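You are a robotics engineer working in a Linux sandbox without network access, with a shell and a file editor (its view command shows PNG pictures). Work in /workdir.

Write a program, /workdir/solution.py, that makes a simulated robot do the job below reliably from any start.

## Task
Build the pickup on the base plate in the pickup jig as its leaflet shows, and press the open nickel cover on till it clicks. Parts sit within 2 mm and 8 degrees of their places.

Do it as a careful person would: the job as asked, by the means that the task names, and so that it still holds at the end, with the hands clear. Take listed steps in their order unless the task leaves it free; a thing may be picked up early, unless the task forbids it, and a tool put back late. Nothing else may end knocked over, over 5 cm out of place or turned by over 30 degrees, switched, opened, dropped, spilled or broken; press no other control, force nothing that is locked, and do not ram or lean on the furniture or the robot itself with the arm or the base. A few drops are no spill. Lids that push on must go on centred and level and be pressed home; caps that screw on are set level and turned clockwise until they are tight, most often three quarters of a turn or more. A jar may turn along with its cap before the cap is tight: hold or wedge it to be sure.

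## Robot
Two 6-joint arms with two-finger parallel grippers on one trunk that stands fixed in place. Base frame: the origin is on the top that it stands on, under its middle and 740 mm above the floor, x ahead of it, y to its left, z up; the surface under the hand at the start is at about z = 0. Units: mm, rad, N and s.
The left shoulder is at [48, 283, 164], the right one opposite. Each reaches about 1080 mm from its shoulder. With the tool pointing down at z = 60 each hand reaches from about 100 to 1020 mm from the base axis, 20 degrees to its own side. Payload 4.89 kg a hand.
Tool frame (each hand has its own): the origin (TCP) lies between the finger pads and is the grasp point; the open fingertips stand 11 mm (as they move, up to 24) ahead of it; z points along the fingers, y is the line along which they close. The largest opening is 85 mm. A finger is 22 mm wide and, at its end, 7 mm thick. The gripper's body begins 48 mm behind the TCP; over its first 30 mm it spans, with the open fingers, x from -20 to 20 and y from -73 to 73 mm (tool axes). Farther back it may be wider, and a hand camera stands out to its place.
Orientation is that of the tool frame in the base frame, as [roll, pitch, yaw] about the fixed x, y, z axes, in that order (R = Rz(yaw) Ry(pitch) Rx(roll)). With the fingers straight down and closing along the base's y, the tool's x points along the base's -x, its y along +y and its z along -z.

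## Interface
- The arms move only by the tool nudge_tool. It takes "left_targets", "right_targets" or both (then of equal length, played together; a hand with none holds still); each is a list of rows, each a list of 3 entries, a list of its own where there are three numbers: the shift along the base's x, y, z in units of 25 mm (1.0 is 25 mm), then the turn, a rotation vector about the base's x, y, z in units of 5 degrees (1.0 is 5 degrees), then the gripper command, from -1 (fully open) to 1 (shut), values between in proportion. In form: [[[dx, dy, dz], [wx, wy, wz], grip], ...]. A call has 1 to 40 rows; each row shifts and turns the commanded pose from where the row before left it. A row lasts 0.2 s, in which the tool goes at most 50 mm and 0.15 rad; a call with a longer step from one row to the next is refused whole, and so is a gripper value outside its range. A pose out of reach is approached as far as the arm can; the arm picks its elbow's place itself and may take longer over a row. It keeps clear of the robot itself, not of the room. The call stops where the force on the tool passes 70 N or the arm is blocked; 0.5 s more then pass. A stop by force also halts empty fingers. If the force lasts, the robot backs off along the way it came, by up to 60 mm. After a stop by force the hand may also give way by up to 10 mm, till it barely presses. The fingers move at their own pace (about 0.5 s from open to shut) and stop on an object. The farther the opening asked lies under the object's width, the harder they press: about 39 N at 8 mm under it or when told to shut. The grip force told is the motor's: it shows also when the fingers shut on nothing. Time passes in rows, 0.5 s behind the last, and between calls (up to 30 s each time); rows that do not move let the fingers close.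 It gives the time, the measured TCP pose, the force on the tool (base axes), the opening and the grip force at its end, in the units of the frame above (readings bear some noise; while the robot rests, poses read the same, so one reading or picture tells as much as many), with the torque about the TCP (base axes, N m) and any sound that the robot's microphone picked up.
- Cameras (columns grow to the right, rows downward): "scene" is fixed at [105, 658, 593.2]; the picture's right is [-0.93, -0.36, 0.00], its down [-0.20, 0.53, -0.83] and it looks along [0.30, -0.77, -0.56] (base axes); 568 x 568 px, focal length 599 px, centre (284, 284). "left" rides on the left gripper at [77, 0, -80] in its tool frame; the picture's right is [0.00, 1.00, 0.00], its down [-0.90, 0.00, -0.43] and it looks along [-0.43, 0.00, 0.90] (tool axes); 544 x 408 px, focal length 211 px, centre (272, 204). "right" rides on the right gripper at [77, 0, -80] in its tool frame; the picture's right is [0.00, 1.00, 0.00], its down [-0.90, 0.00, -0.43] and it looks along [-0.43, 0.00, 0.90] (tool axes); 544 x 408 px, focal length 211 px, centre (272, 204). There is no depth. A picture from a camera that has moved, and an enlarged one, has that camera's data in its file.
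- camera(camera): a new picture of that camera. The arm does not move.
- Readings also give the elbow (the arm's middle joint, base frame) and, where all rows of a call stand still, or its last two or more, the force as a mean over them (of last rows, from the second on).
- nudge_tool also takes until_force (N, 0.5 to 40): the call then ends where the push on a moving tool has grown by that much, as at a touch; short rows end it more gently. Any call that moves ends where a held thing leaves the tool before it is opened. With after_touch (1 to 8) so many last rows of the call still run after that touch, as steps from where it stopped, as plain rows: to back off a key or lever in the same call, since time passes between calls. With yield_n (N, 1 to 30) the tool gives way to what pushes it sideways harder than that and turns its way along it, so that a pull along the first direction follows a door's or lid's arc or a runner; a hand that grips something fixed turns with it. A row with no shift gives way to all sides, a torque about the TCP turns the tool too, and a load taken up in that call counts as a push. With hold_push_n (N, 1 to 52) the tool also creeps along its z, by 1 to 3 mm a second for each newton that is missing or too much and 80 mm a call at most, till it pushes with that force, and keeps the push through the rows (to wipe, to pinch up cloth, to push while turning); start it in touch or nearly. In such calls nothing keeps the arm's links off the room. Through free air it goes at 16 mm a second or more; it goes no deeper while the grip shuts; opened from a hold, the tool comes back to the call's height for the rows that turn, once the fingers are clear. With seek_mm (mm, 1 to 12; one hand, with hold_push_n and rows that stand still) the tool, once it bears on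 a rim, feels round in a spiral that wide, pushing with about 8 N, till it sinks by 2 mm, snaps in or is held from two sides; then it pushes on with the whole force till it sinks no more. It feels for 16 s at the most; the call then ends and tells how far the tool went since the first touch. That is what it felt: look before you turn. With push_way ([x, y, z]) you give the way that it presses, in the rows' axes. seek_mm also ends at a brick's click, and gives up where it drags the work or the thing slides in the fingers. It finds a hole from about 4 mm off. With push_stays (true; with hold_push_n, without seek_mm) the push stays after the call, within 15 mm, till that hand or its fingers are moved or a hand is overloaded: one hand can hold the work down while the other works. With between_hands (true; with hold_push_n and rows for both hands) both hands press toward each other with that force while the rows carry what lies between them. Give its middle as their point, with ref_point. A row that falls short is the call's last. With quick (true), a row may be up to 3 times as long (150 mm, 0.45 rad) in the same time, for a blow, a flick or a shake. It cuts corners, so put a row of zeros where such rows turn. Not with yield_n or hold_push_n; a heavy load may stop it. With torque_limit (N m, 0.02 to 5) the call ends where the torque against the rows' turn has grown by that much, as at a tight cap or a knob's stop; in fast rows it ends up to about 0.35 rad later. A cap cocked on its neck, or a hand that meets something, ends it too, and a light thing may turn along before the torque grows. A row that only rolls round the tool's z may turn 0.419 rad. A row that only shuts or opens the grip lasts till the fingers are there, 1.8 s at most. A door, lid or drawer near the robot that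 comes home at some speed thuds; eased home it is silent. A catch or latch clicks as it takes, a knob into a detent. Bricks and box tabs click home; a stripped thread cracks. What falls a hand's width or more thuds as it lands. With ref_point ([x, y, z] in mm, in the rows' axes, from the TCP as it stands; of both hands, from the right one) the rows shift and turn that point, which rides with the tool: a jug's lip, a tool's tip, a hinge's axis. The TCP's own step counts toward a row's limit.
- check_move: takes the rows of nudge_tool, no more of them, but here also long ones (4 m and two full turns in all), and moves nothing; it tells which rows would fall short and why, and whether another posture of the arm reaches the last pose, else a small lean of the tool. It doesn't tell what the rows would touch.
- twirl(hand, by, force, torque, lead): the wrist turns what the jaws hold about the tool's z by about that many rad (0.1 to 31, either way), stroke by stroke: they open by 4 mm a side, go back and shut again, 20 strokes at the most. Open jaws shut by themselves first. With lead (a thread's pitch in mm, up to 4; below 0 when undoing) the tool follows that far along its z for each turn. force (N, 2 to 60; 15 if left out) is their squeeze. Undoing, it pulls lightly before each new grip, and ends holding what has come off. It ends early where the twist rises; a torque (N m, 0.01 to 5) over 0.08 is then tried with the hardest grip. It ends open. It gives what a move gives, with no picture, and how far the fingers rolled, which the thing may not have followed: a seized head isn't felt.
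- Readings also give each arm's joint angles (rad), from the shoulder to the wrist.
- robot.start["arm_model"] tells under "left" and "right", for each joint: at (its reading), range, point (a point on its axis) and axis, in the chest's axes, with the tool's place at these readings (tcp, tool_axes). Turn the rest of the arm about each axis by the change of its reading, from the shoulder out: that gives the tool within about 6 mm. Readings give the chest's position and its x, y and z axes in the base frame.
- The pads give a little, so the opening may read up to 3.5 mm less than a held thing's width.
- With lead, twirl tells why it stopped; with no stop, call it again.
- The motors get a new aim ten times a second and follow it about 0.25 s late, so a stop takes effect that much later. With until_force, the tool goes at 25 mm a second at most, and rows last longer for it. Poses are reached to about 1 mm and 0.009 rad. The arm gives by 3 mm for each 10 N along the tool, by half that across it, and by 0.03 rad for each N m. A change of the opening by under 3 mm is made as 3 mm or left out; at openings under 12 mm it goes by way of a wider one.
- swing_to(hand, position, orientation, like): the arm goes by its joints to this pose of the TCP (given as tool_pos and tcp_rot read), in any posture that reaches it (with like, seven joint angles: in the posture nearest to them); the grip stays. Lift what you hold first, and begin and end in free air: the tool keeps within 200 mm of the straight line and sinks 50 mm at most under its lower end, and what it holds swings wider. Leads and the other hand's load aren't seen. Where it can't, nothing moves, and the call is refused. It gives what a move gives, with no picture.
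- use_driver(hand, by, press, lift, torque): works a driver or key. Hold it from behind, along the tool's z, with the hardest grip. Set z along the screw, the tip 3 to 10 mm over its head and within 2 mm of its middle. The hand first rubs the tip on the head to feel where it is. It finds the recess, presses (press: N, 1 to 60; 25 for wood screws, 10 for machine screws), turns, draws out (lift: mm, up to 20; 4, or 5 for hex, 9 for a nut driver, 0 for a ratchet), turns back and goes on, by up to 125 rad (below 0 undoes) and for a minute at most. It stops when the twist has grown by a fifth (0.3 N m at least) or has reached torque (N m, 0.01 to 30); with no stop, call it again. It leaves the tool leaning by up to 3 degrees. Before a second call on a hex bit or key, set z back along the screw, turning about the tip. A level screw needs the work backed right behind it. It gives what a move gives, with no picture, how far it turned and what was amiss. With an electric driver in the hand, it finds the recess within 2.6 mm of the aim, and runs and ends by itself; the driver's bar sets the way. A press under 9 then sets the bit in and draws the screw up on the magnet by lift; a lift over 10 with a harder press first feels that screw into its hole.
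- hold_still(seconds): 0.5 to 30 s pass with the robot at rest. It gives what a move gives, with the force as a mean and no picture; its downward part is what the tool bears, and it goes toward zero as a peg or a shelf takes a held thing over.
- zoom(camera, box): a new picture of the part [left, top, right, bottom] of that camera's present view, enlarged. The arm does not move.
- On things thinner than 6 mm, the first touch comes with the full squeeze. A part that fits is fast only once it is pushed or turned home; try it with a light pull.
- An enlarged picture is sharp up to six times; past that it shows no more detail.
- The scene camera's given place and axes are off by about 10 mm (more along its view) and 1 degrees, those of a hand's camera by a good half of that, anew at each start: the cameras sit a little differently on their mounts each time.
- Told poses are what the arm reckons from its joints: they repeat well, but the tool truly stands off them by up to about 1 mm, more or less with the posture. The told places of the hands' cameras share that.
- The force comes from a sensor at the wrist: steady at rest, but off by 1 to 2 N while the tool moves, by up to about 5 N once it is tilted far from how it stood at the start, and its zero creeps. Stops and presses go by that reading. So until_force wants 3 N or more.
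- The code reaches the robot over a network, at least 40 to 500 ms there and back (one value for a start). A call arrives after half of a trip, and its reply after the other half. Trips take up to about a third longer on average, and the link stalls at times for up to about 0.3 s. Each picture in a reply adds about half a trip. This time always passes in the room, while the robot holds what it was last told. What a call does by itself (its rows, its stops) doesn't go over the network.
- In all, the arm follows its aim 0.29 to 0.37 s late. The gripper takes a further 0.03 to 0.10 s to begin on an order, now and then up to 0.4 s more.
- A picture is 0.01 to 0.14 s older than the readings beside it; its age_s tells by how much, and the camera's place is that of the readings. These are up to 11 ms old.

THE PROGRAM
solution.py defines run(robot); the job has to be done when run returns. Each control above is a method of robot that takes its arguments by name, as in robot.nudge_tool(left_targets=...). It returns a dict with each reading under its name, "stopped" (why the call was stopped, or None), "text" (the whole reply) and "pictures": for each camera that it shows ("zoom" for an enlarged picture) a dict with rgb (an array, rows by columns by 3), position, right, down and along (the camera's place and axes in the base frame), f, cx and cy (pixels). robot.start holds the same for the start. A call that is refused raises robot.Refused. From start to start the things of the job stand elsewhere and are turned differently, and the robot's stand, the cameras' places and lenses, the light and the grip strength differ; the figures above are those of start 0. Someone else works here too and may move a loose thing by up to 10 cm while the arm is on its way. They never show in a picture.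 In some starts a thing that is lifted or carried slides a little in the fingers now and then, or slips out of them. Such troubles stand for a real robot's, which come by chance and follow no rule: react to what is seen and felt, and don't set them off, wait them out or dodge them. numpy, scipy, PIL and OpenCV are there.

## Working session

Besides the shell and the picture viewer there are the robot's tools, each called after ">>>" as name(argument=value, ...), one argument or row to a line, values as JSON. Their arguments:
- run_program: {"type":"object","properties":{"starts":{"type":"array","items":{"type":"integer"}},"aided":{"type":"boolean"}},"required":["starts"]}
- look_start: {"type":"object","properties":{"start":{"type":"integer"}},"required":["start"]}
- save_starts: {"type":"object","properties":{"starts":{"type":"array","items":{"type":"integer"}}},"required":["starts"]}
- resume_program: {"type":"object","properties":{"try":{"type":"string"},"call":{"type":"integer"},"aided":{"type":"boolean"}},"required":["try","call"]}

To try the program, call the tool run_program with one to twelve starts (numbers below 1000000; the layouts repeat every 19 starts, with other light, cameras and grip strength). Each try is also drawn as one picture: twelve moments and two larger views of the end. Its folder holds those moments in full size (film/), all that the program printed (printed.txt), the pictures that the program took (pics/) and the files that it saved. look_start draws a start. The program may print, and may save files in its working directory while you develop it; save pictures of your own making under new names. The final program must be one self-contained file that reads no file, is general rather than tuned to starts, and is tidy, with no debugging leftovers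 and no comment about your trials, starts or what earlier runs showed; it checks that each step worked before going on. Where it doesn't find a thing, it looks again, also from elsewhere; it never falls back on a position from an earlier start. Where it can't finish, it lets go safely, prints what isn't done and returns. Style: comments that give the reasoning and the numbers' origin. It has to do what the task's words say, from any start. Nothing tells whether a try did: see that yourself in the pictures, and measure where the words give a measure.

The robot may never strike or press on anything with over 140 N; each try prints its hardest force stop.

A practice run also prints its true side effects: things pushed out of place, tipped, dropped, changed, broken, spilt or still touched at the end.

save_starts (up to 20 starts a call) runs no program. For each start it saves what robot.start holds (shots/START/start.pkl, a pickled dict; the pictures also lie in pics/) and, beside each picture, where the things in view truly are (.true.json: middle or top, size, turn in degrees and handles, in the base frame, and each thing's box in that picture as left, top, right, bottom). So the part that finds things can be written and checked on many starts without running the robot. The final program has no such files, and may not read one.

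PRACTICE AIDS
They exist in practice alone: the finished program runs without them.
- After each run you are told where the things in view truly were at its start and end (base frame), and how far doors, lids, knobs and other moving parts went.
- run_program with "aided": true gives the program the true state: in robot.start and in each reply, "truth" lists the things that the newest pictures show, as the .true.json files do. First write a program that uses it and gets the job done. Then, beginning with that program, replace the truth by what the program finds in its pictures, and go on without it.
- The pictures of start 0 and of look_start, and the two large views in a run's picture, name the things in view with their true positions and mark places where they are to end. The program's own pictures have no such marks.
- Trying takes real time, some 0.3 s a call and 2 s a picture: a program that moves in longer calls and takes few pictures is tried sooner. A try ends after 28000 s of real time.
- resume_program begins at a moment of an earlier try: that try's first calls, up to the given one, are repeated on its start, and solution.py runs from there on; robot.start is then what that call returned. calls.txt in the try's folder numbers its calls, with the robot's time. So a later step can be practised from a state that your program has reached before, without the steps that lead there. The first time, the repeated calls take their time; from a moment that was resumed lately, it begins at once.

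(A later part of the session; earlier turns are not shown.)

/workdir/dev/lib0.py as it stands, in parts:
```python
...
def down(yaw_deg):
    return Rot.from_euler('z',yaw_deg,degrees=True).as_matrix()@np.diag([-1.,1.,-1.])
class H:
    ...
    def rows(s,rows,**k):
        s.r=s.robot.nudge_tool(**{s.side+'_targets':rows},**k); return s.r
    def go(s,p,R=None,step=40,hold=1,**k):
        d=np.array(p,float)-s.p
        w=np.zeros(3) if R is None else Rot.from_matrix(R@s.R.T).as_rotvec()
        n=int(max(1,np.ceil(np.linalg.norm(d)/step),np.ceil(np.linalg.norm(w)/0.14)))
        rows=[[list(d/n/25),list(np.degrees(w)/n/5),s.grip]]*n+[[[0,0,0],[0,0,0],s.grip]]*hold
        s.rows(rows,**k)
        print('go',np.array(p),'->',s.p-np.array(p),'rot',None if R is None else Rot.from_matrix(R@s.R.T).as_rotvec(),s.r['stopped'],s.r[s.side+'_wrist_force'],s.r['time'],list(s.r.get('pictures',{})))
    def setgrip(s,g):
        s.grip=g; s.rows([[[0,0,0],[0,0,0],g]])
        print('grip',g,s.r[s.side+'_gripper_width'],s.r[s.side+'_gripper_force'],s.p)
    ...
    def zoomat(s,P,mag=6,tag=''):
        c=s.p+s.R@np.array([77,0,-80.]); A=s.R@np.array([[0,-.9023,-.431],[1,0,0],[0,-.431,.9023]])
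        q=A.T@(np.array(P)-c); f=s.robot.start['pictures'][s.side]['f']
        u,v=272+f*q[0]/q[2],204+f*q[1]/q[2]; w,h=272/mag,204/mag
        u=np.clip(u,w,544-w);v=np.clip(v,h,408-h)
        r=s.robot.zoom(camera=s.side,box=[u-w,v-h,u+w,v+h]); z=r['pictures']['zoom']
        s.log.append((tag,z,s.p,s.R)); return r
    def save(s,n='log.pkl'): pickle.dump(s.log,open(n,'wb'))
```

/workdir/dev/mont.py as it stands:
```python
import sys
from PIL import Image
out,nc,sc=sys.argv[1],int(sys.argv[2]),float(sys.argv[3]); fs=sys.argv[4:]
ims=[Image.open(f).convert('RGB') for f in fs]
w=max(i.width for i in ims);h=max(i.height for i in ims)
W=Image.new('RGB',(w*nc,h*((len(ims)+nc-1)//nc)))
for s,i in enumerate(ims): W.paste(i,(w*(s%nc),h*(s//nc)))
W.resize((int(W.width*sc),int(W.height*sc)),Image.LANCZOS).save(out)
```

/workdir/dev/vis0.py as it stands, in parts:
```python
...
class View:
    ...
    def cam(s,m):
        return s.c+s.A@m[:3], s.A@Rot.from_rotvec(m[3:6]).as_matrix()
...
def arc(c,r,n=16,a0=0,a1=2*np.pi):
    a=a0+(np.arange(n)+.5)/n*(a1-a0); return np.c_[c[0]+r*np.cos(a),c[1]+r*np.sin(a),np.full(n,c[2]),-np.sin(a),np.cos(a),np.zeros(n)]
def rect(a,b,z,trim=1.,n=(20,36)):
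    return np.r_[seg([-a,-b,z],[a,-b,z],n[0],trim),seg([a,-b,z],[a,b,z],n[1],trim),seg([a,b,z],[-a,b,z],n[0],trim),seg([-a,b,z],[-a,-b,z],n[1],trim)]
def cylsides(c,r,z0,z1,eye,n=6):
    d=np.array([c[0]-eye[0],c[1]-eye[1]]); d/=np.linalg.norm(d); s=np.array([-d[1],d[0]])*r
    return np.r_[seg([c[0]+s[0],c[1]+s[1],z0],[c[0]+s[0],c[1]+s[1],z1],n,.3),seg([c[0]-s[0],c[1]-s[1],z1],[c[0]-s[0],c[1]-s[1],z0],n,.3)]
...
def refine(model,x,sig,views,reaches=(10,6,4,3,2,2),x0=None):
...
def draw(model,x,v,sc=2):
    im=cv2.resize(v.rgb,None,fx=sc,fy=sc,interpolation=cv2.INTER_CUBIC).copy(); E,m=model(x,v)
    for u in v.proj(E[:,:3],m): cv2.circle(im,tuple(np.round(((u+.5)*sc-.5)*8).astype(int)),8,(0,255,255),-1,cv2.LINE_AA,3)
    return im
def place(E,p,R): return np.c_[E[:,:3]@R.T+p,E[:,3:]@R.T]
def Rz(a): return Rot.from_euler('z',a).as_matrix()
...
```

View /workdir/pics/m1.png

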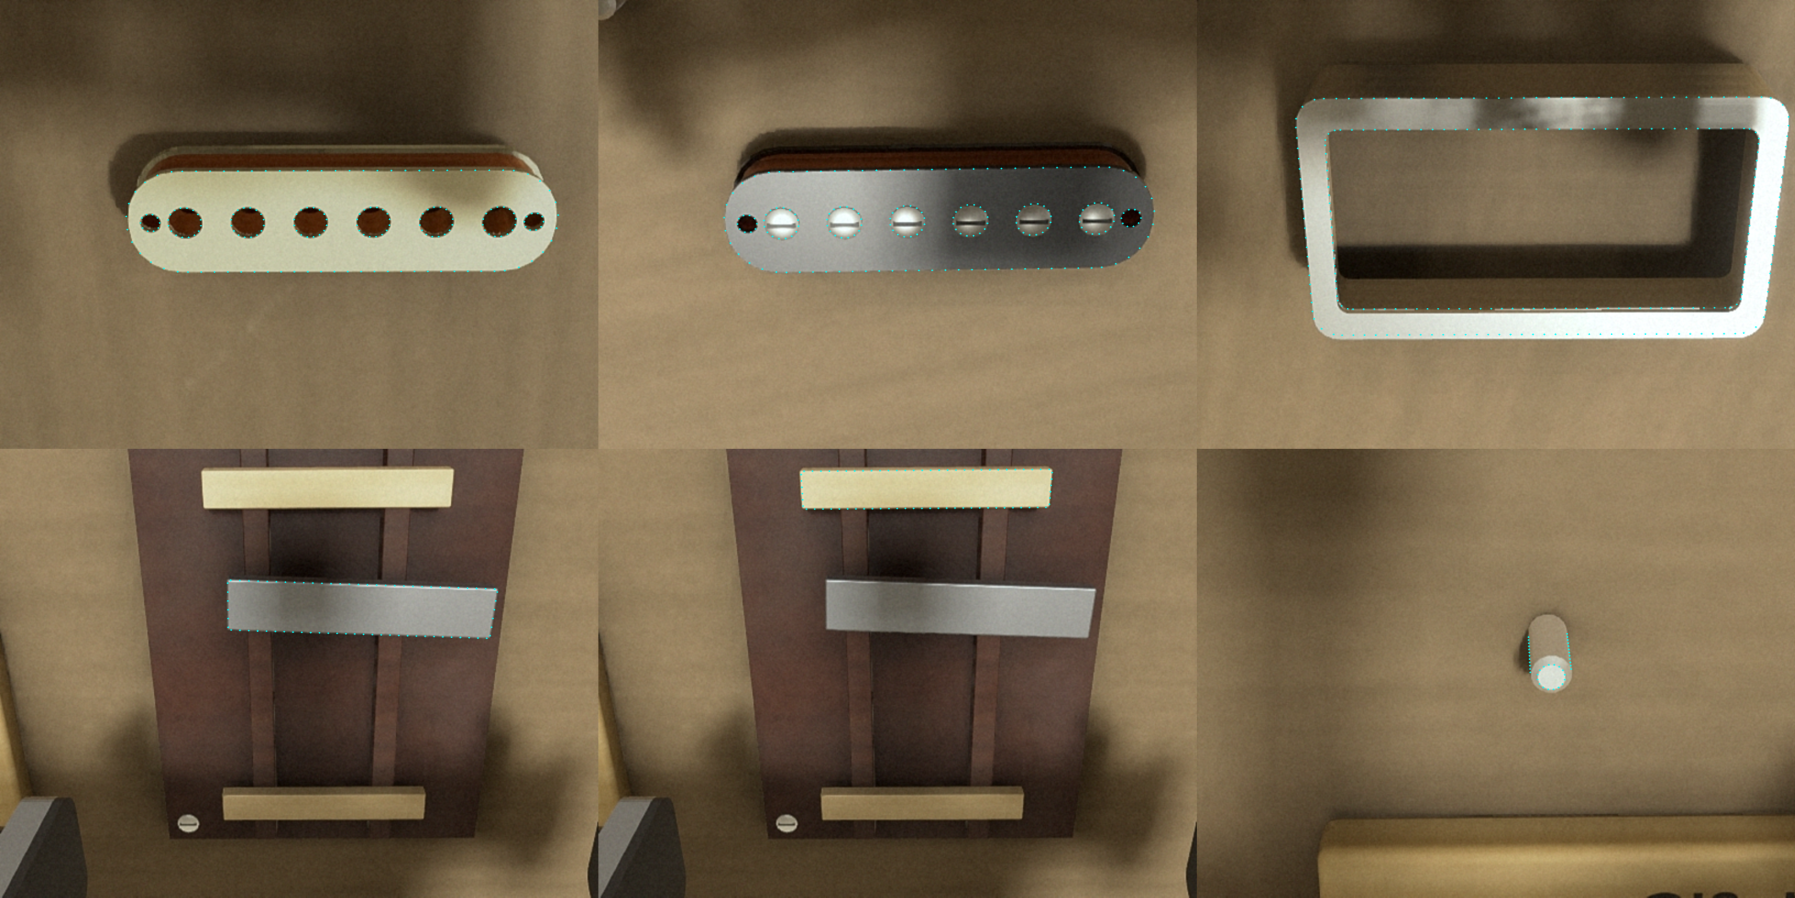

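```bash
cd /workdir; cat > dev/cal2.py <<'E'
import sys; sys.path.insert(0,'dev')
from vis0 import *
log=pickle.load(open('runs/005_start0/log.pkl','rb')); m=np.load('dev/m0.npy')[:6]
def rrect(a,b,r,z,n=3,nn=(20,36)):
    E=[rect(a,b,z,r+.3,nn)]
    for k,(i,j) in enumerate(((1,1),(-1,1),(-1,-1),(1,-1))): E.append(arc([i*(a-r),j*(b-r),z],r,n,k*np.pi/2,(k+1)*np.pi/2))
    return np.vstack(E)
def coil(d,eye): return np.vstack([rrect(d[1],d[0],d[6],0,6,(2,24))]+[arc([0,(k-2.5)*d[2],0],d[3]) for k in range(6)]+[arc([0,s*d[4],0],d[5],10) for s in (-1,1)])
def cover(d,eye): return np.r_[rrect(d[0],d[1],d[2],0),rrect(d[3],d[4],d[5],0)]
def bar(d,eye): return rect(d[0],d[1],0,.7,(6,30))
def slug(d,eye): return np.r_[arc([0,0,0],d[0],16),cylsides([0,0],d[1],-12.5,-1.5,eye,12)]
def plate(d,eye): return np.vstack([rect(d[0],d[1],0)]+[cylsides([a*d[2],b*d[3]],d[4],1.5,7,eye,8) for a in (-1,1) for b in (-1,1)])
O=(('jig',plate,[334.47,.5,26.05],.5,[20.95,36.9,9.13,30.9,1.15]),('cream',coil,[453.15,-199.18,11],89.4,[34.5,9,10.14,2.7,31,1.5,8.3]),('black',coil,[204.6,-14.5,11.1],-10.8,[34.5,9,10.14,2.8,31,1.5,8.3]),('cover',cover,[456.66,-32.7,17.2],106.36,[20.4,37,4.2,15.5,32.8,2]),('rack',bar,[304.8,158.5,17.9],-1.5,[6.2,31.4]),('rack',bar,[276.8,150,18],0.8,[4.1,27.2]),('slug',slug,[267.5,-34.4,14.4],0,[1.65,2.45]))
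V=[View(l[1]) for l in log]
for v,l in zip(V,log): v.tag=l[0]
x=list(m)+[0,0]; sig=[5,5,5,.02,.02,.02,.03,.05]; idx=[]
for tag,fn,p,yaw,d in O:
    idx.append(len(x)); x+=list(p)+[np.radians(yaw)]+d; sig+=[2,2,2,.03]+[.5]*len(d)
def model(x,v):
    E=[]
    for (tag,fn,p,yaw,d),i in zip(O,idx):
        if tag==v.tag:
            R=Rz(x[i+3]); eye=R.T@(v.cam(x[:8])[0]-x[i:i+3]); E.append(place(fn(x[i+4:i+4+len(d)],eye),x[i:i+3],R))
    return np.vstack(E),x[:8]
for lens in (0,1):
    sg=np.array(sig); sg[6:8]*=lens
    x,sd,r,W=refine(model,x,sg,V,(6,5,4,3,2,2))
    print('mount',x[:3],x[3:8]*1000,sd[:3],sd[3:8]*1000,np.median(np.abs(r[W>.5])))
    for (tag,fn,p,yaw,d),i in zip(O,idx): print(tag,x[i:i+3],np.degrees(x[i+3]),x[i+4:i+4+len(d)])
    np.save(f'dev/m2_{lens}.npy',x)
    for (tag,fn,p,yaw,d),i in list(zip(O,idx))[:2]:
      for v in V:
        if v.tag==tag:
            s2=np.zeros(len(x)); s2[[i,i+1,i+3]]=[2,2,.03]
            y,sd,r,W=refine(model,x,s2,[v],(4,3,2,2)); print('   ',tag,(y-x)[i:i+2],round((y-x)[i+3]*1000,1),round(np.median(np.abs(r[W>.5])),2),end=';')
      print()
E
time python3 dev/cal2.py
```

```text
mount [-6.272  2.344 -2.033] [-2.044 -1.672  3.174  0.     0.   ] [0.116 0.094 0.241] [0.508 0.679 1.007 0.    0.   ] 0.325777026707044
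jig [334.344   0.555  25.995] 0.5142497952052669 [20.899 36.786  9.118 30.858  1.162]
cream [ 453.072 -199.266   10.889] 88.94447586552249 [34.443  8.968 10.125  2.691 30.876  1.563  8.33 ]
black [204.625 -14.608  10.95 ] -11.279962354039334 [34.349  8.93  10.146  2.847 30.81   1.563  8.303]
cover [456.451 -32.369  16.946] 105.88259468909908 [20.867 36.96   4.238 15.89  32.795  2.134]
rack [304.765 158.701  17.852] -1.9417530089882356 [ 6.217 31.382]
rack [276.794 150.258  17.949] 0.4784582514267021 [ 4.104 27.272]
slug [267.433 -34.366  14.318] -5.3317138961564406e-08 [1.66  2.446]
    jig [ 0.064 -0.073] 1.4 0.41;    jig [ 0.062 -0.046] -2.0 0.12;    jig [-0.11   0.304] -0.0 0.3;    jig [0.071 0.247] -0.8 0.32;    jig [ 0.291 -0.102] -2.0 0.36;    jig [ 0.293 -0.062] -2.5 0.3;    jig [-0.035 -0.021] -1.7 0.27;    jig [0.077 0.018] -3.0 0.33;    jig [-0.036  0.014] -1.2 0.19;    jig [ 0.12  -0.283] -0.5 0.56;    jig [ 0.076 -0.184] -5.6 0.4;    jig [0.311 0.111] 0.7 0.31;    jig [-0.019  0.057] -0.8 0.25;    jig [-0.184  0.019] -4.0 0.19;    jig [-0.116 -0.323] -3.2 0.13;
    cream [ 0.052 -0.024] -0.6 0.18;    cream [-0.075  0.055] 0.0 0.11;    cream [-0.279 -0.182] 6.6 0.19;    cream [ 0.019 -0.009] 0.4 0.1;
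mount [-6.186  2.159 -0.567] [ -2.965  -2.227   4.38   -7.352 -32.629] [0.115 0.098 0.473] [ 0.537  0.681  0.974  2.731 11.822] 0.3205865679869969
jig [334.314   0.569  26.018] 0.43499220876996214 [20.911 36.804  9.114 30.853  1.169]
cream [ 453.079 -199.275   10.849] 88.88146822578011 [34.466  8.967 10.123  2.689 30.883  1.557  8.336]
black [204.636 -14.61   10.923] -11.346119840525365 [34.354  8.926 10.148  2.845 30.81   1.56   8.276]
cover [456.447 -32.382  16.924] 105.81278307197303 [20.867 36.978  4.172 15.883 32.797  2.108]
rack [304.768 158.752  17.828] -1.9875194337464268 [ 6.215 31.405]
rack [276.726 150.316  17.994] 0.4444640149699039 [ 4.116 27.304]
slug [267.433 -34.381  14.283] -6.015103659941996e-08 [1.656 2.445]
    jig [ 0.068 -0.106] 2.2 0.39;    jig [ 0.049 -0.046] -1.9 0.14;    jig [-0.081  0.308] -0.1 0.29;    jig [0.096 0.29 ] -0.5 0.26;    jig [ 0.371 -0.099] -1.3 0.37;    jig [-0.278 -0.076] -2.9 0.45;    jig [-0.029 -0.028] -1.3 0.22;    jig [0.077 0.013] -3.1 0.37;    jig [-0.046  0.012] -1.4 0.19;    jig [ 0.156 -0.325] -0.4 0.53;    jig [ 0.077 -0.229] -6.3 0.39;    jig [0.288 0.112] 0.8 0.3;    jig [-0.017  0.052] -0.2 0.19;    jig [-0.141  0.006] -3.3 0.17;    jig [-0.075 -0.338] -2.3 0.15;
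    cream [ 0.048 -0.022] -0.7 0.19;    cream [-0.082  0.054] -0.2 0.12;    cream [-0.281 -0.154] 5.2 0.21;    cream [ 0.023 -0.007] 0.5 0.1;
real	0m9.293s
user	0m10.700s
sys	0m0.152s
```

```bash
cd /workdir; cat dev/lib0.py > solution.py; cat >> solution.py <<'E'
def tilt(yaw,t):
    return down(yaw)@Rot.from_euler('y',-t,degrees=True).as_matrix()
def run(robot):
    h=H(robot,'right')
    h.go([420,-152,290],down(0))
    R=tilt(0,35); c=R@np.array([77,0,-80.]); a=R@np.array([-.431,0,.902])
    for P in ([632,-148,198],[632,-50,198],[600,148,130]):
        P=np.array(P,float)
        h.go(P-a*230-c,R,hold=2)
        h.zoomat(P,2.5,'l'); h.zoomat(P,4.5,'l')
    h.go([400,0,220],down(0))
    # fingertip height against opening: touch the bare bench
    h.go([200,-200,60],down(0))
    for g in (1,.85,.65,.4,0,-.35,-.7,-1):
        h.go([200,-200,32],down(0)); h.setgrip(g)
        h.rows([[[0,0,-1.0/25],[0,0,0],g]]*28,until_force=4)
        print('touch',g,h.r['right_gripper_width'],h.p,h.r['right_wrist_force'],h.r['stopped'],h.r['time'])
        h.r=robot.hold_still(seconds=.5); print('   ',h.p,h.r['right_wrist_force'])
    h.go([200,-200,60],down(0))
    h.setgrip(.88)
    h.zoomat(h.p+[0,0,-15],5,'f')
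    h.save()
E
```

```text
(no output)
```

>>> run_program(
  starts=[0],
)

```text
start 0: the program ran to its end; ended at 77 s after 47 calls; force stops 0; side effects: none; picture: runs/006_start0/film.png
truly, at the start (base frame, mm): bar magnet middle [306.0, 158.0, 16.0], turned -92.0 degrees; maple spacer middle [278.0, 150.0, 16.0], turned -90.0 degrees; maple spacer middle [362.0, 150.0, 16.0], turned -90.0 degrees; cream slug coil middle [454.0, -200.0, 6.0], turned -1.0 degrees; black screw coil middle [205.0, -15.0, 6.0], turned -102.0 degrees; pole slug middle [307.0, 235.0, 7.0], turned 97.0 degrees; open nickel cover middle [457.0, -32.0, 9.0], turned 16.0 degrees; pickup leaflet middle [629.0, 0.0, 133.0], turned -90.0 degrees; brass tuner washer middle [400.0, 340.0, 15.0], turned -90.0 degrees; brass tuner washer middle [400.0, 380.0, 15.0], turned -90.0 degrees; pickup base plate middle [341.0, -13.0, 24.0], turned -90.0 degrees; brass tuner washer middle [400.0, 420.0, 15.0], turned -90.0 degrees; ukulele tuner middle [319.0, 318.0, 21.0], turned -90.0 degrees; cracked bridge middle [355.0, -350.0, 8.0], turned -90.0 degrees; ukulele tuner middle [319.0, 368.0, 21.0], turned -90.0 degrees; brass tuner washer middle [400.0, 460.0, 15.0], turned -90.0 degrees
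truly, at the end (base frame, mm): bar magnet middle [306.0, 158.0, 16.0], turned -92.0 degrees; maple spacer middle [278.0, 150.0, 16.0], turned -90.0 degrees; maple spacer middle [362.0, 150.0, 16.0], turned -90.0 degrees; cream slug coil middle [454.0, -200.0, 6.0], turned -1.0 degrees; black screw coil middle [205.0, -15.0, 6.0], turned -102.0 degrees; pole slug middle [307.0, 235.0, 7.0], turned 97.0 degrees; pole slug middle [268.0, -35.0, 7.0], turned 145.0 degrees; pole slug middle [168.0, -99.0, 7.0], turned 49.0 degrees; open nickel cover middle [457.0, -32.0, 9.0], turned 16.0 degrees; cracked bridge middle [355.0, -350.0, 8.0], turned -90.0 degrees; pickup base plate middle [341.0, -13.0, 24.0], turned -90.0 degrees; brass thumb screw middle [320.0, -447.0, 62.0], turned -90.0 degrees; cover plate middle [320.0, -520.0, 66.0], turned -90.0 degrees; new bridge middle [320.0, -520.0, 58.0], turned -90.0 degrees; brass tuner washer middle [400.0, 340.0, 15.0], turned -90.0 degrees; brass tuner washer middle [400.0, 380.0, 15.0], turned -90.0 degrees
 on the row's line, as far along as the tool got 26.8
    [ 200.8 -199.6   24.3] [0.3, -0.2, 0.4]
go [ 200 -200   32] -> [-1.1 -0.2 -0.2] rot [0.    0.002 0.004] None [0.4, -0.2, 0.3] 29.3 []
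grip 0.65 14.8 0.1 [ 199.1 -200.2   31.8]
touch 0.65 14.8 [ 199.7 -199.8   24.1] [0.6, 0.0, 0.5] stopped in row 10 (right hand): the force on the tool changed by as much as was asked; the commanded pose now lies on the row's line, as far along as the tool got 33.0
    [ 199.6 -199.9   24.1] [0.4, 0.5, 0.8]
go [ 200 -200   32] -> [-0.6  0.   0.4] rot [ 0.001  0.002 -0.006] None [0.6, -0.2, 0.6] 35.5 []
grip 0.4 26.0 0.1 [ 199.4 -200.    32.3]
touch 0.4 26.0 [ 199.8 -199.9   23.8] [0.6, -0.2, 1.0] stopped in row 11 (right hand): the force on the tool changed by as much as was asked; the commanded pose now lies on the row's line, as far along as the tool got 39.6
    [ 199.7 -199.9   23.8] [0.8, -0.1, 1.0]
go [ 200 -200   32] -> [-0.4 -0.1 -0.2] rot [-0.     0.001  0.004] None [0.6, -0.2, 0.8] 42.0 []
grip 0 42.8 0.0 [ 199.7 -200.1   31.7]
touch 0 42.8 [ 200.  -200.    22.1] [0.8, -0.1, 0.3] stopped in row 13 (right hand): the force on the tool changed by as much as was asked; the commanded pose now lies on the row's line, as far along as the tool got 46.4
    [ 200.  -200.    22.1] [0.2, 0.3, 0.5]
go [ 200 -200   32] -> [-0.1 -0.1 -0.1] rot [-0.002  0.003 -0.006] None [0.5, 0.0, -0.1] 48.9 []
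grip -0.35 58.0 0.1 [ 199.9 -200.1   31.8]
touch -0.35 58.0 [ 200.5 -199.8   19.4] [0.7, 0.5, 0.7] stopped in row 16 (right hand): the force on the tool changed by as much as was asked; the commanded pose now lies on the row's line, as far along as the tool got 54.2
    [ 200.4 -199.8   19.4] [0.8, 0.1, 0.5]
go [ 200 -200   32] -> [-0.3 -0.1 -0.1] rot [-0.002  0.003  0.004] None [1.0, -0.3, -0.3] 56.6 []
grip -0.7 72.8 0.0 [ 199.8 -200.1   31.8]
touch -0.7 72.8 [ 200.  -200.1   15. ] [0.9, 0.2, 1.1] stopped in row 20 (right hand): the force on the tool changed by as much as was asked; the commanded pose now lies on the row's line, as far along as the tool got 62.5
    [ 200.  -200.2   15. ] [1.0, 0.0, 0.9]
go [ 200 -200   32] -> [-0.6 -0.6  0.8] rot [-0.009  0.     0.004] None [0.7, -0.1, 0.0] 65.0 []
grip -1 84.8 0.0 [ 199.4 -200.6   32.8]
touch -1 84.8 [ 199.8 -200.3   11.6] [0.2, 0.0, 0.2] None 72.6
    [ 199.8 -200.3   11.6] [0.4, -0.2, 0.3]
go [ 200 -200   60] -> [ 0.3  0.2 -0.4] rot [ 0.002 -0.002 -0.006] None [0.8, 0.1, -0.3] 75.2 []
grip 0.88 4.8 0.0 [ 200.  -199.9   59.5]
```

```bash
cd /workdir; R=$(ls -d runs/* | tail -1); grep -A1 touch $R/printed.txt; F=($(ls $R/pics/*zoom.png)); python3 dev/mont.py pics/m1.png 4 0.9 ${F[@]}
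```

```text
touch 1 0.0 [ 200.1 -200.6   24. ] [0.9, 0.4, 0.7] stopped in row 10 (right hand): the force on the tool changed by as much as was asked; the commanded pose now lies on the row's line, as far along as the tool got 20.4
    [ 200.1 -200.6   24. ] [0.4, -0.1, 0.4]
--
touch 0.85 6.0 [ 200.8 -199.5   24.2] [0.3, 0.2, 0.7] stopped in row 10 (right hand): the force on the tool changed by as much as was asked; the commanded pose now lies on the row's line, as far along as the tool got 26.8
    [ 200.8 -199.6   24.3] [0.3, -0.2, 0.4]
--
touch 0.65 14.8 [ 199.7 -199.8   24.1] [0.6, 0.0, 0.5] stopped in row 10 (right hand): the force on the tool changed by as much as was asked; the commanded pose now lies on the row's line, as far along as the tool got 33.0
    [ 199.6 -199.9   24.1] [0.4, 0.5, 0.8]
--
touch 0.4 26.0 [ 199.8 -199.9   23.8] [0.6, -0.2, 1.0] stopped in row 11 (right hand): the force on the tool changed by as much as was asked; the commanded pose now lies on the row's line, as far along as the tool got 39.6
    [ 199.7 -199.9   23.8] [0.8, -0.1, 1.0]
--
touch 0 42.8 [ 200.  -200.    22.1] [0.8, -0.1, 0.3] stopped in row 13 (right hand): the force on the tool changed by as much as was asked; the commanded pose now lies on the row's line, as far along as the tool got 46.4
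    [ 200.  -200.    22.1] [0.2, 0.3, 0.5]
--
touch -0.35 58.0 [ 200.5 -199.8   19.4] [0.7, 0.5, 0.7] stopped in row 16 (right hand): the force on the tool changed by as much as was asked; the commanded pose now lies on the row's line, as far along as the tool got 54.2
    [ 200.4 -199.8   19.4] [0.8, 0.1, 0.5]
--
touch -0.7 72.8 [ 200.  -200.1   15. ] [0.9, 0.2, 1.1] stopped in row 20 (right hand): the force on the tool changed by as much as was asked; the commanded pose now lies on the row's line, as far along as the tool got 62.5
    [ 200.  -200.2   15. ] [1.0, 0.0, 0.9]
--
touch -1 84.8 [ 199.8 -200.3   11.6] [0.2, 0.0, 0.2] None 72.6
    [ 199.8 -200.3   11.6] [0.4, -0.2, 0.3]
```

View /workdir/pics/m1.png

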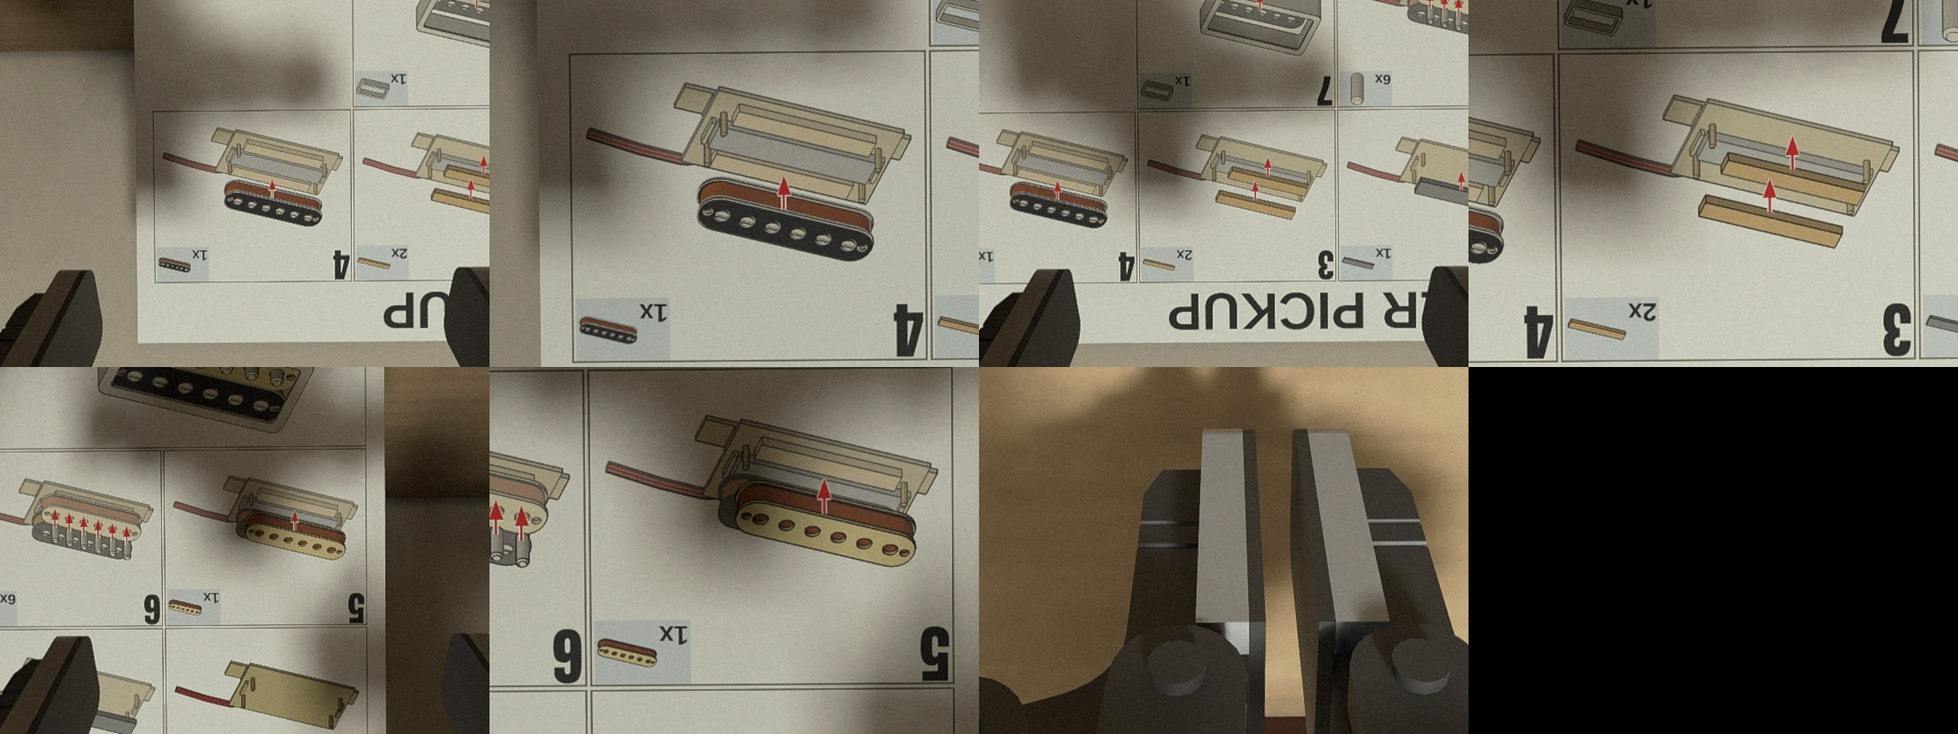

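```bash
cd /workdir
python3 - <<'E'
import cv2,glob
f=sorted(glob.glob('runs/006_start0/pics/*zoom.png'))[1]
im=cv2.imread(f)[70:250,180:490]
im=cv2.resize(im,None,fx=5,fy=5,interpolation=cv2.INTER_CUBIC)
im=cv2.convertScaleAbs(im,alpha=1.5)
cv2.imwrite('pics/m1.png',im[::-1,::-1])
E
```

```text
(no output)
```

View /workdir/pics/m1.png

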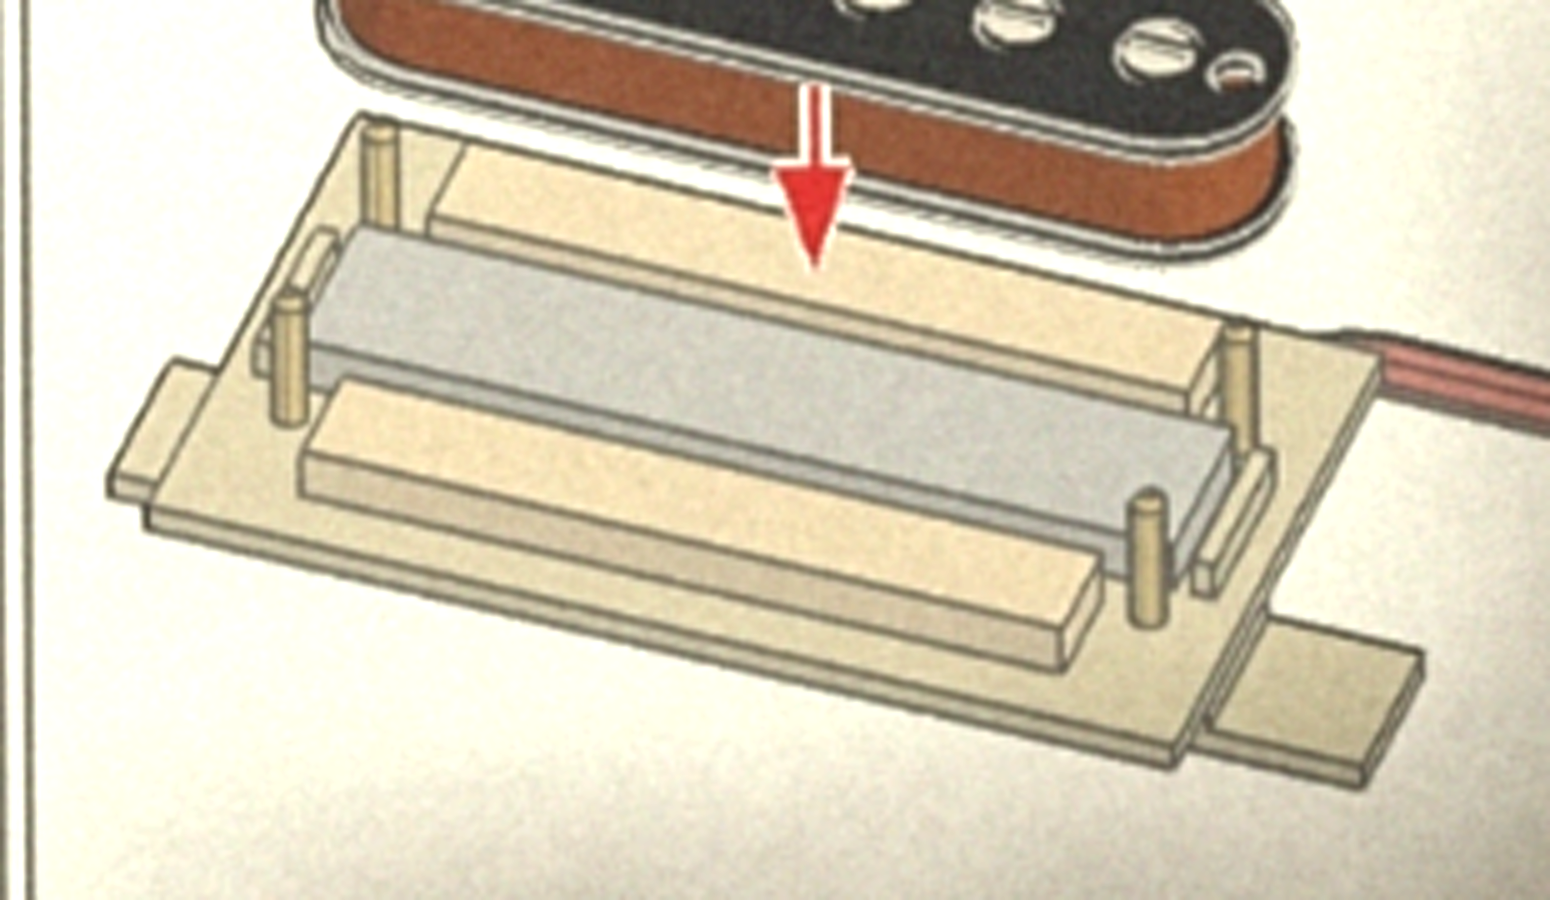

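```bash
cd /workdir; python3 - <<'E'
import cv2,numpy as np
np.set_printoptions(precision=2,suppress=True)
src=np.float32([[146,506],[1174,744],[1382,356],[361,113]]); dst=np.float32([[-20.9,36.8],[-20.9,-36.8],[20.9,-36.8],[20.9,36.8]])
H=cv2.getPerspectiveTransform(src,dst)
f=lambda p:cv2.perspectiveTransform(np.float32([p]),H)[0]
print('pins',f([[289,416],[1148,619]]))
print('near spacer bottom',f([[301,494],[1061,672],[1102,597]]))
dz=43.5
print('near top',f(np.array([[302,451],[1061,627],[1101,553],[342,378]])+[0,dz]))
print('far top',f(np.array([[428,212],[1187,390],[1224,320],[467,143]])+[0,dz]))
print('magnet top',f(np.array([[1233,431],[370,226]])+[0,dz]))
print('stop',f([[1194,592],[1213,596],[1274,482]]))
E
```

```text
pins [[ -9.3   30.92]
 [ -9.54 -30.79]]
near spacer bottom [[-16.39  27.49]
 [-16.53 -27.01]
 [ -8.47 -27.06]]
near top [[-16.41  27.41]
 [-16.39 -26.96]
 [ -8.44 -26.98]
 [ -8.65  27.4 ]]
far top [[  8.94  27.69]
 [  9.05 -26.87]
 [ 16.59 -26.83]
 [ 16.33  27.6 ]]
magnet top [[  6.17 -31.27]
 [  6.32  30.86]]
stop [[ -5.94 -32.82]
 [ -5.89 -34.19]
 [  6.38 -34.18]]
```

```bash
cd /workdir
cat > dev/mech.py <<'E'
MOUNT=np.array([-6.27,2.34,-2.03,-.00204,-.00167,.00317])
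DOWN=np.diag([-1.,1.,-1.])
def pose(yaw,t=0): return Rz(np.radians(yaw))@DOWN@Rot.from_euler('y',-t,degrees=True).as_matrix()
def tip(w): return 24.2-57+np.sqrt(57**2-(w/2-5.5)**2)
NOM=np.array([[0,-.9023,-.431],[1,0,0],[0,-.431,.9023]])
def rrect(a,b,r,z,n=3,nn=(20,36)):
    E=[rect(a,b,z,r+.3,nn)]
    for k,(i,j) in enumerate(((1,1),(-1,1),(-1,-1),(1,-1))): E.append(arc([i*(a-r),j*(b-r),z],r,n,k*np.pi/2,(k+1)*np.pi/2))
    return np.vstack(E)
SH=dict(coil=lambda e:np.vstack([rrect(8.95,34.4,8.3,0,6,(2,24))]+[arc([0,(k-2.5)*10.12,0],2.72) for k in range(6)]+[arc([0,s*30.86,0],1.56,10) for s in (-1,1)]),
 cover=lambda e:np.r_[rrect(20.2,36.7,4.2,0),rrect(15.7,32.6,2.1,0)],magnet=lambda e:rect(6.2,31.3,0,.7,(6,30)),spacer=lambda e:rect(4.1,27.2,0,.7,(6,30)),
 slug=lambda e:np.r_[arc([0,0,0],1.66,16),cylsides([0,0],2.45,-12.5,-1.5,e,12)],
 plate=lambda e:np.vstack([rect(20.9,36.8,0)]+[cylsides([a*9.12,b*30.86],1.165,1.5,9,e,10) for a in (-1,1) for b in (-1,1)]))
class Arm:
    def __init__(s,robot,side):
        s.robot=robot;s.side=side;s.r=robot.start;s.ap=s.p;s.aR=s.R;s.g=-1.;s.n=0;s.log=[]
    @property
    def p(s): return np.array(s.r[s.side+'_tool_pos'],float)
    @property
    def R(s): return Rot.from_euler('xyz',s.r[s.side+'_tcp_rot']).as_matrix()
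    @property
    def w(s): return s.r[s.side+'_gripper_width']
    @property
    def F(s): return np.array(s.r[s.side+'_wrist_force'])
    def rows(s,rows,**k):
        s.r=s.robot.nudge_tool(**{s.side+'_targets':rows},**k)
        ex={k:v for k,v in s.r.items() if not k.startswith(('left','right','chest')) and k not in('text','time','pictures','stopped','truth')}
        if ex: print('      extra',ex)
    def go(s,*ps,R=None,step=35,**k):
        rows=[]
        for p in ps:
            d=np.array(p,float)-s.ap; w=np.zeros(3) if R is None else Rot.from_matrix(R@s.aR.T).as_rotvec()
            n=int(max(1,np.ceil(np.linalg.norm(d)/step),np.ceil(np.linalg.norm(w)/0.14)))
            rows+=[[list(d/n/25),list(np.degrees(w)/n/5),s.g]]*n+[[[0,0,0],[0,0,0],s.g]]
            s.ap=np.array(p,float); s.aR=s.aR if R is None else R
        s.rows(rows,**k)
        if np.linalg.norm(s.p-s.ap)>1.5 or s.r['stopped']: print('   go err',s.p-s.ap,s.r['stopped'])
    def fine(s,p,R=None,tol=.2):
        p=np.array(p,float); b=np.zeros(3)
        for i in range(5):
            q=p+b; s.go(q+[1.5,1.5,3],q+[0,0,3],q,R=R,step=35 if i==0 else 2); e=s.p-p
            print('   fine',i,e,Rot.from_matrix(s.R@s.aR.T).as_rotvec()*1000)
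            if np.linalg.norm(e[:2])<tol and abs(e[2])<.4: break
            b-=e*(1 if i==0 else .7)
    def grip(s,w):
        s.g=float(np.clip(1-w/42.5,-1,1)); s.rows([[[0,0,0],[0,0,0],s.g]]); print('   grip',w,s.w,s.r[s.side+'_gripper_force'],s.F)
    def touch(s,d,force=4,step=.7):
        n=int(np.ceil(d/step)); z0=s.ap[2]; s.rows([[[0,0,-d/n/25],[0,0,0],s.g]]*n,until_force=force)
        s.ap=s.ap.copy(); s.ap[2]=s.p[2] if s.r['stopped'] or abs(s.p[2]-(z0-d))>1 else z0-d
        print('   touch',d,'went',round(z0-s.p[2],2),s.p,'lat',(s.p-s.ap)[:2],s.F,(s.r['stopped'] or '')[:60]); return s.r['stopped']
    def look(s,P,size,tag=''):
        A=s.R@NOM; c=s.p+s.R@[77,0,-80.]+A@MOUNT[:3]; q=A.T@(np.array(P)-c); f=211.3
        u,v=272+f*q[0]/q[2],204+f*q[1]/q[2]; w=max(272/6,size/2*f/q[2]); h=w*.75
        u=np.clip(u,w,544-w);v=np.clip(v,h,408-h)
        z=s.robot.zoom(camera=s.side,box=[u-w,v-h,u+w,v+h])['pictures']['zoom']; s.log.append((tag,z,s.p,s.R,s.w)); return View(z)
    def fit(s,v,shape,p,R,sig,reaches=(14,10,6,4,3,2),tag=''):
        def model(x,v):
            Q=R@Rot.from_rotvec(x[3:]).as_matrix(); return place(SH[shape](Q.T@(v.cam(MOUNT)[0]-x[:3])),x[:3],Q),MOUNT
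        x,sd,r,W=refine(model,np.r_[p,0,0,0],sig,[v],reaches); s.n+=1
        cv2.imwrite(f'fit{s.n:03d}_{shape}.png',draw(model,x,v,1)[...,::-1])
        print('  fit',s.n,tag,shape,x[:3],'d',x[:3]-p,x[3:]*1000,'inl %.2f'%np.mean((np.abs(r)<1)*W)); return x[:3],R@Rot.from_rotvec(x[3:]).as_matrix()
yawof=lambda R:np.degrees(np.arctan2(-R[0,1],R[1,1]))
FLAT=[2,2,0,0,0,.05]
def run(robot):
  h=Arm(robot,'right')
  try:
    h.go([334,0,220]); h.go([334,0,75],R=pose(0))
    J,JR=h.fit(h.look([334,0,26],110),'plate',np.array([334.3,.5,26]),np.eye(3),FLAT,(6,4,3,2)); jy=yawof(JR)
    def pick(shape,p,yaw,tyaw,w,depth,xoff=0,extra=8):
        h.go([*h.ap[:2],90]); h.go([p[0],p[1],p[2]+50],R=pose(yaw+tyaw)); h.grip(min(85,w+extra) if w>20 else 50)
        P,Q=h.fit(h.look(p,100 if shape!='slug' else 30),shape,np.array(p,float),Rz(np.radians(yaw)),FLAT if shape!='slug' else [2,2,0,0,0,0])
        if w<20: h.grip(w+extra)
        R=pose(yawof(Q)+tyaw); t=P-R@[xoff,0,0]+[0,0,tip(w-1)-depth]
        h.fine(t+[0,0,depth+1],R); h.go(t,step=3); print('   at',h.p-t,h.F); h.grip(max(0,w-9))
        loc=h.R.T@(P-h.p),h.R.T@Q; h.go(h.ap+[0,0,6],h.ap+[0,0,45],step=8); print('   lifted',h.w,h.F)
        return loc
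    def hover(shape,loc,T,Q,gap,sig,size=100):
        R=Q@loc[1].T; R=pose(yawof(R)); h.go([*h.ap[:2],90]); p=T-R@loc[0]; h.go([p[0],p[1],90],p+[0,0,gap],R=R)
        v=h.look(h.p+h.R@loc[0]-[0,0,6],size,'held'); P,Q2=h.fit(v,shape,h.p+h.R@loc[0],h.R@loc[1],sig,tag='held')
        return v,(h.R.T@(P-h.p),h.R.T@Q2)
    def align(loc,T,Q,gap):
        R=pose(yawof(Q@loc[1].T)); h.fine(T-R@loc[0]+[0,0,gap],R)
    def away(w,shape,T,Q,size=100):
        h.grip(w); h.go(h.ap+[0,0,8],h.ap+[0,0,30],step=6); h.grip(70); h.go([334,0,75],R=pose(0)); return h.fit(h.look(T,size),shape,T,Q,[2,2,.5,0,0,.05],(8,6,4,3,2),tag='placed')
    # magnet
    loc=pick('magnet',[305,158.5,18],-2,90,12.3,3.3); T=J+[0,0,4]
    v,loc=hover('magnet',loc,T,JR,13,[.7,1,.2,.02,.01,.02]); align(loc,T,JR,5); h.touch(8); away(20,'magnet',T,JR)
    for p,sg in (([277,150,18],-1),([361,150,18],1)):
        loc=pick('spacer',p,0,0,54.3,3.3,xoff=sg*10); T=J+JR@[sg*12.6,0,4]
        v,loc=hover('spacer',loc,T,JR,13,[.7,.7,.2,.01,.05,.02]); align(loc,T,JR,12); h.touch(15); away(59,'spacer',T,JR)
    for p,yaw,sg in (([204.6,-14.6,11],-11.3,1),([453.1,-199.3,11],89,-1)):
        loc=pick('coil',p,yaw,0,68.6,9.5); T=J+JR@[sg*9.12,0,15]
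        v,loc=hover('coil',loc,T,JR,14,[1,1,1,.02,.05,.02]); h.fit(v,'plate',J,JR,FLAT,(6,4,3,2))
        align(loc,T,JR,9); h.look(T-[0,0,3],90); h.touch(12); C,CR=away(74,'coil',T,JR)
    for k,p in enumerate(([267.5,-34.4,14.2],[249.5,25.5,14.2],[438.5,-124.5,14.2],[306.5,235.5,14.2],[167.5,-98.5,14.2])):
        loc=pick('slug',p,0,0,4.9,5.5,xoff=6); T=C+CR@[0,(k-2.5)*10.12,14.2]
        v,loc=hover('slug',loc,T,JR,5,[1,1,0,0,0,0],40); align(loc,T,JR,1.5); h.look(T-[0,0,10],40); h.touch(6); h.look(T-[0,0,12],40)
        h.grip(12); h.go(h.ap+[0,0,20],step=6); h.look(C,60)
    loc=pick('cover',[456.5,-32.4,17],106,0,73,12); T=J+[0,0,17]
    v,loc=hover('cover',loc,T,JR,22,[1,1,1,.02,.02,.02],110); align(loc,T,JR,17); h.touch(21); h.look(J+[0,0,10],110)
    h.touch(8,12); h.touch(10,25); away(80,'cover',T,JR,110)
  finally:
    pickle.dump(h.log,open('log.pkl','wb')); print('\n'*3+' '*2500)
E
cat dev/vis0.py dev/mech.py > solution.py
```

```text
(no output)
```

>>> run_program(
  starts=[0],
)

```text
start 0: the program ran to its end; ended at 561 s after 293 calls; force stops 0; side effects: none; picture: runs/007_start0/film.png
truly, at the start (base frame, mm): bar magnet middle [306.0, 158.0, 16.0], turned -92.0 degrees; maple spacer middle [278.0, 150.0, 16.0], turned -90.0 degrees; maple spacer middle [362.0, 150.0, 16.0], turned -90.0 degrees; cream slug coil middle [454.0, -200.0, 6.0], turned -1.0 degrees; black screw coil middle [205.0, -15.0, 6.0], turned -102.0 degrees; pole slug middle [307.0, 235.0, 7.0], turned 97.0 degrees; open nickel cover middle [457.0, -32.0, 9.0], turned 16.0 degrees; pickup leaflet middle [629.0, 0.0, 133.0], turned -90.0 degrees; brass tuner washer middle [400.0, 340.0, 15.0], turned -90.0 degrees; brass tuner washer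 middle [400.0, 380.0, 15.0], turned -90.0 degrees; pickup base plate middle [341.0, -13.0, 24.0], turned -90.0 degrees; brass tuner washer middle [400.0, 420.0, 15.0], turned -90.0 degrees; ukulele tuner middle [319.0, 318.0, 21.0], turned -90.0 degrees; cracked bridge middle [355.0, -350.0, 8.0], turned -90.0 degrees; ukulele tuner middle [319.0, 368.0, 21.0], turned -90.0 degrees; brass tuner washer middle [400.0, 460.0, 15.0], turned -90.0 degrees
truly, at the end (base frame, mm): bar magnet middle [336.0, -1.0, 28.0], turned -90.0 degrees; maple spacer middle [279.0, 164.0, 16.0], turned -90.0 degrees; maple spacer middle [348.0, -1.0, 28.0], turned -89.0 degrees; cream slug coil middle [266.0, -4.0, 6.0], turned -76.0 degrees; black screw coil middle [344.0, -1.0, 35.0], turned -90.0 degrees; pole slug middle [244.0, 20.0, 2.0], turned -50.0 degrees; pole slug middle [306.0, 228.0, 2.0], turned 172.0 degrees; pole slug middle [270.0, -45.0, 2.0], turned -167.0 degrees; open nickel cover middle [456.0, -33.0, 9.0], turned 16.0 degrees; pickup base plate middle [341.0, -13.0, 24.0], turned -90.0 degrees; pickup leaflet middle [629.0, 0.0, 133.0], turned -90.0 degrees; ukulele tuner middle [319.0, 318.0, 21.0], turned -90.0 degrees; tuner nut middle [250.0, 318.0, 3.0], turned -90.0 degrees; cracked bridge middle [355.0, -350.0, 8.0], turned -90.0 degrees; brass tuner washer middle [400.0, 340.0, 15.0], turned -90.0 degrees; brass tuner washer middle [400.0, 380.0, 15.0], turned -90.0 degrees
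```

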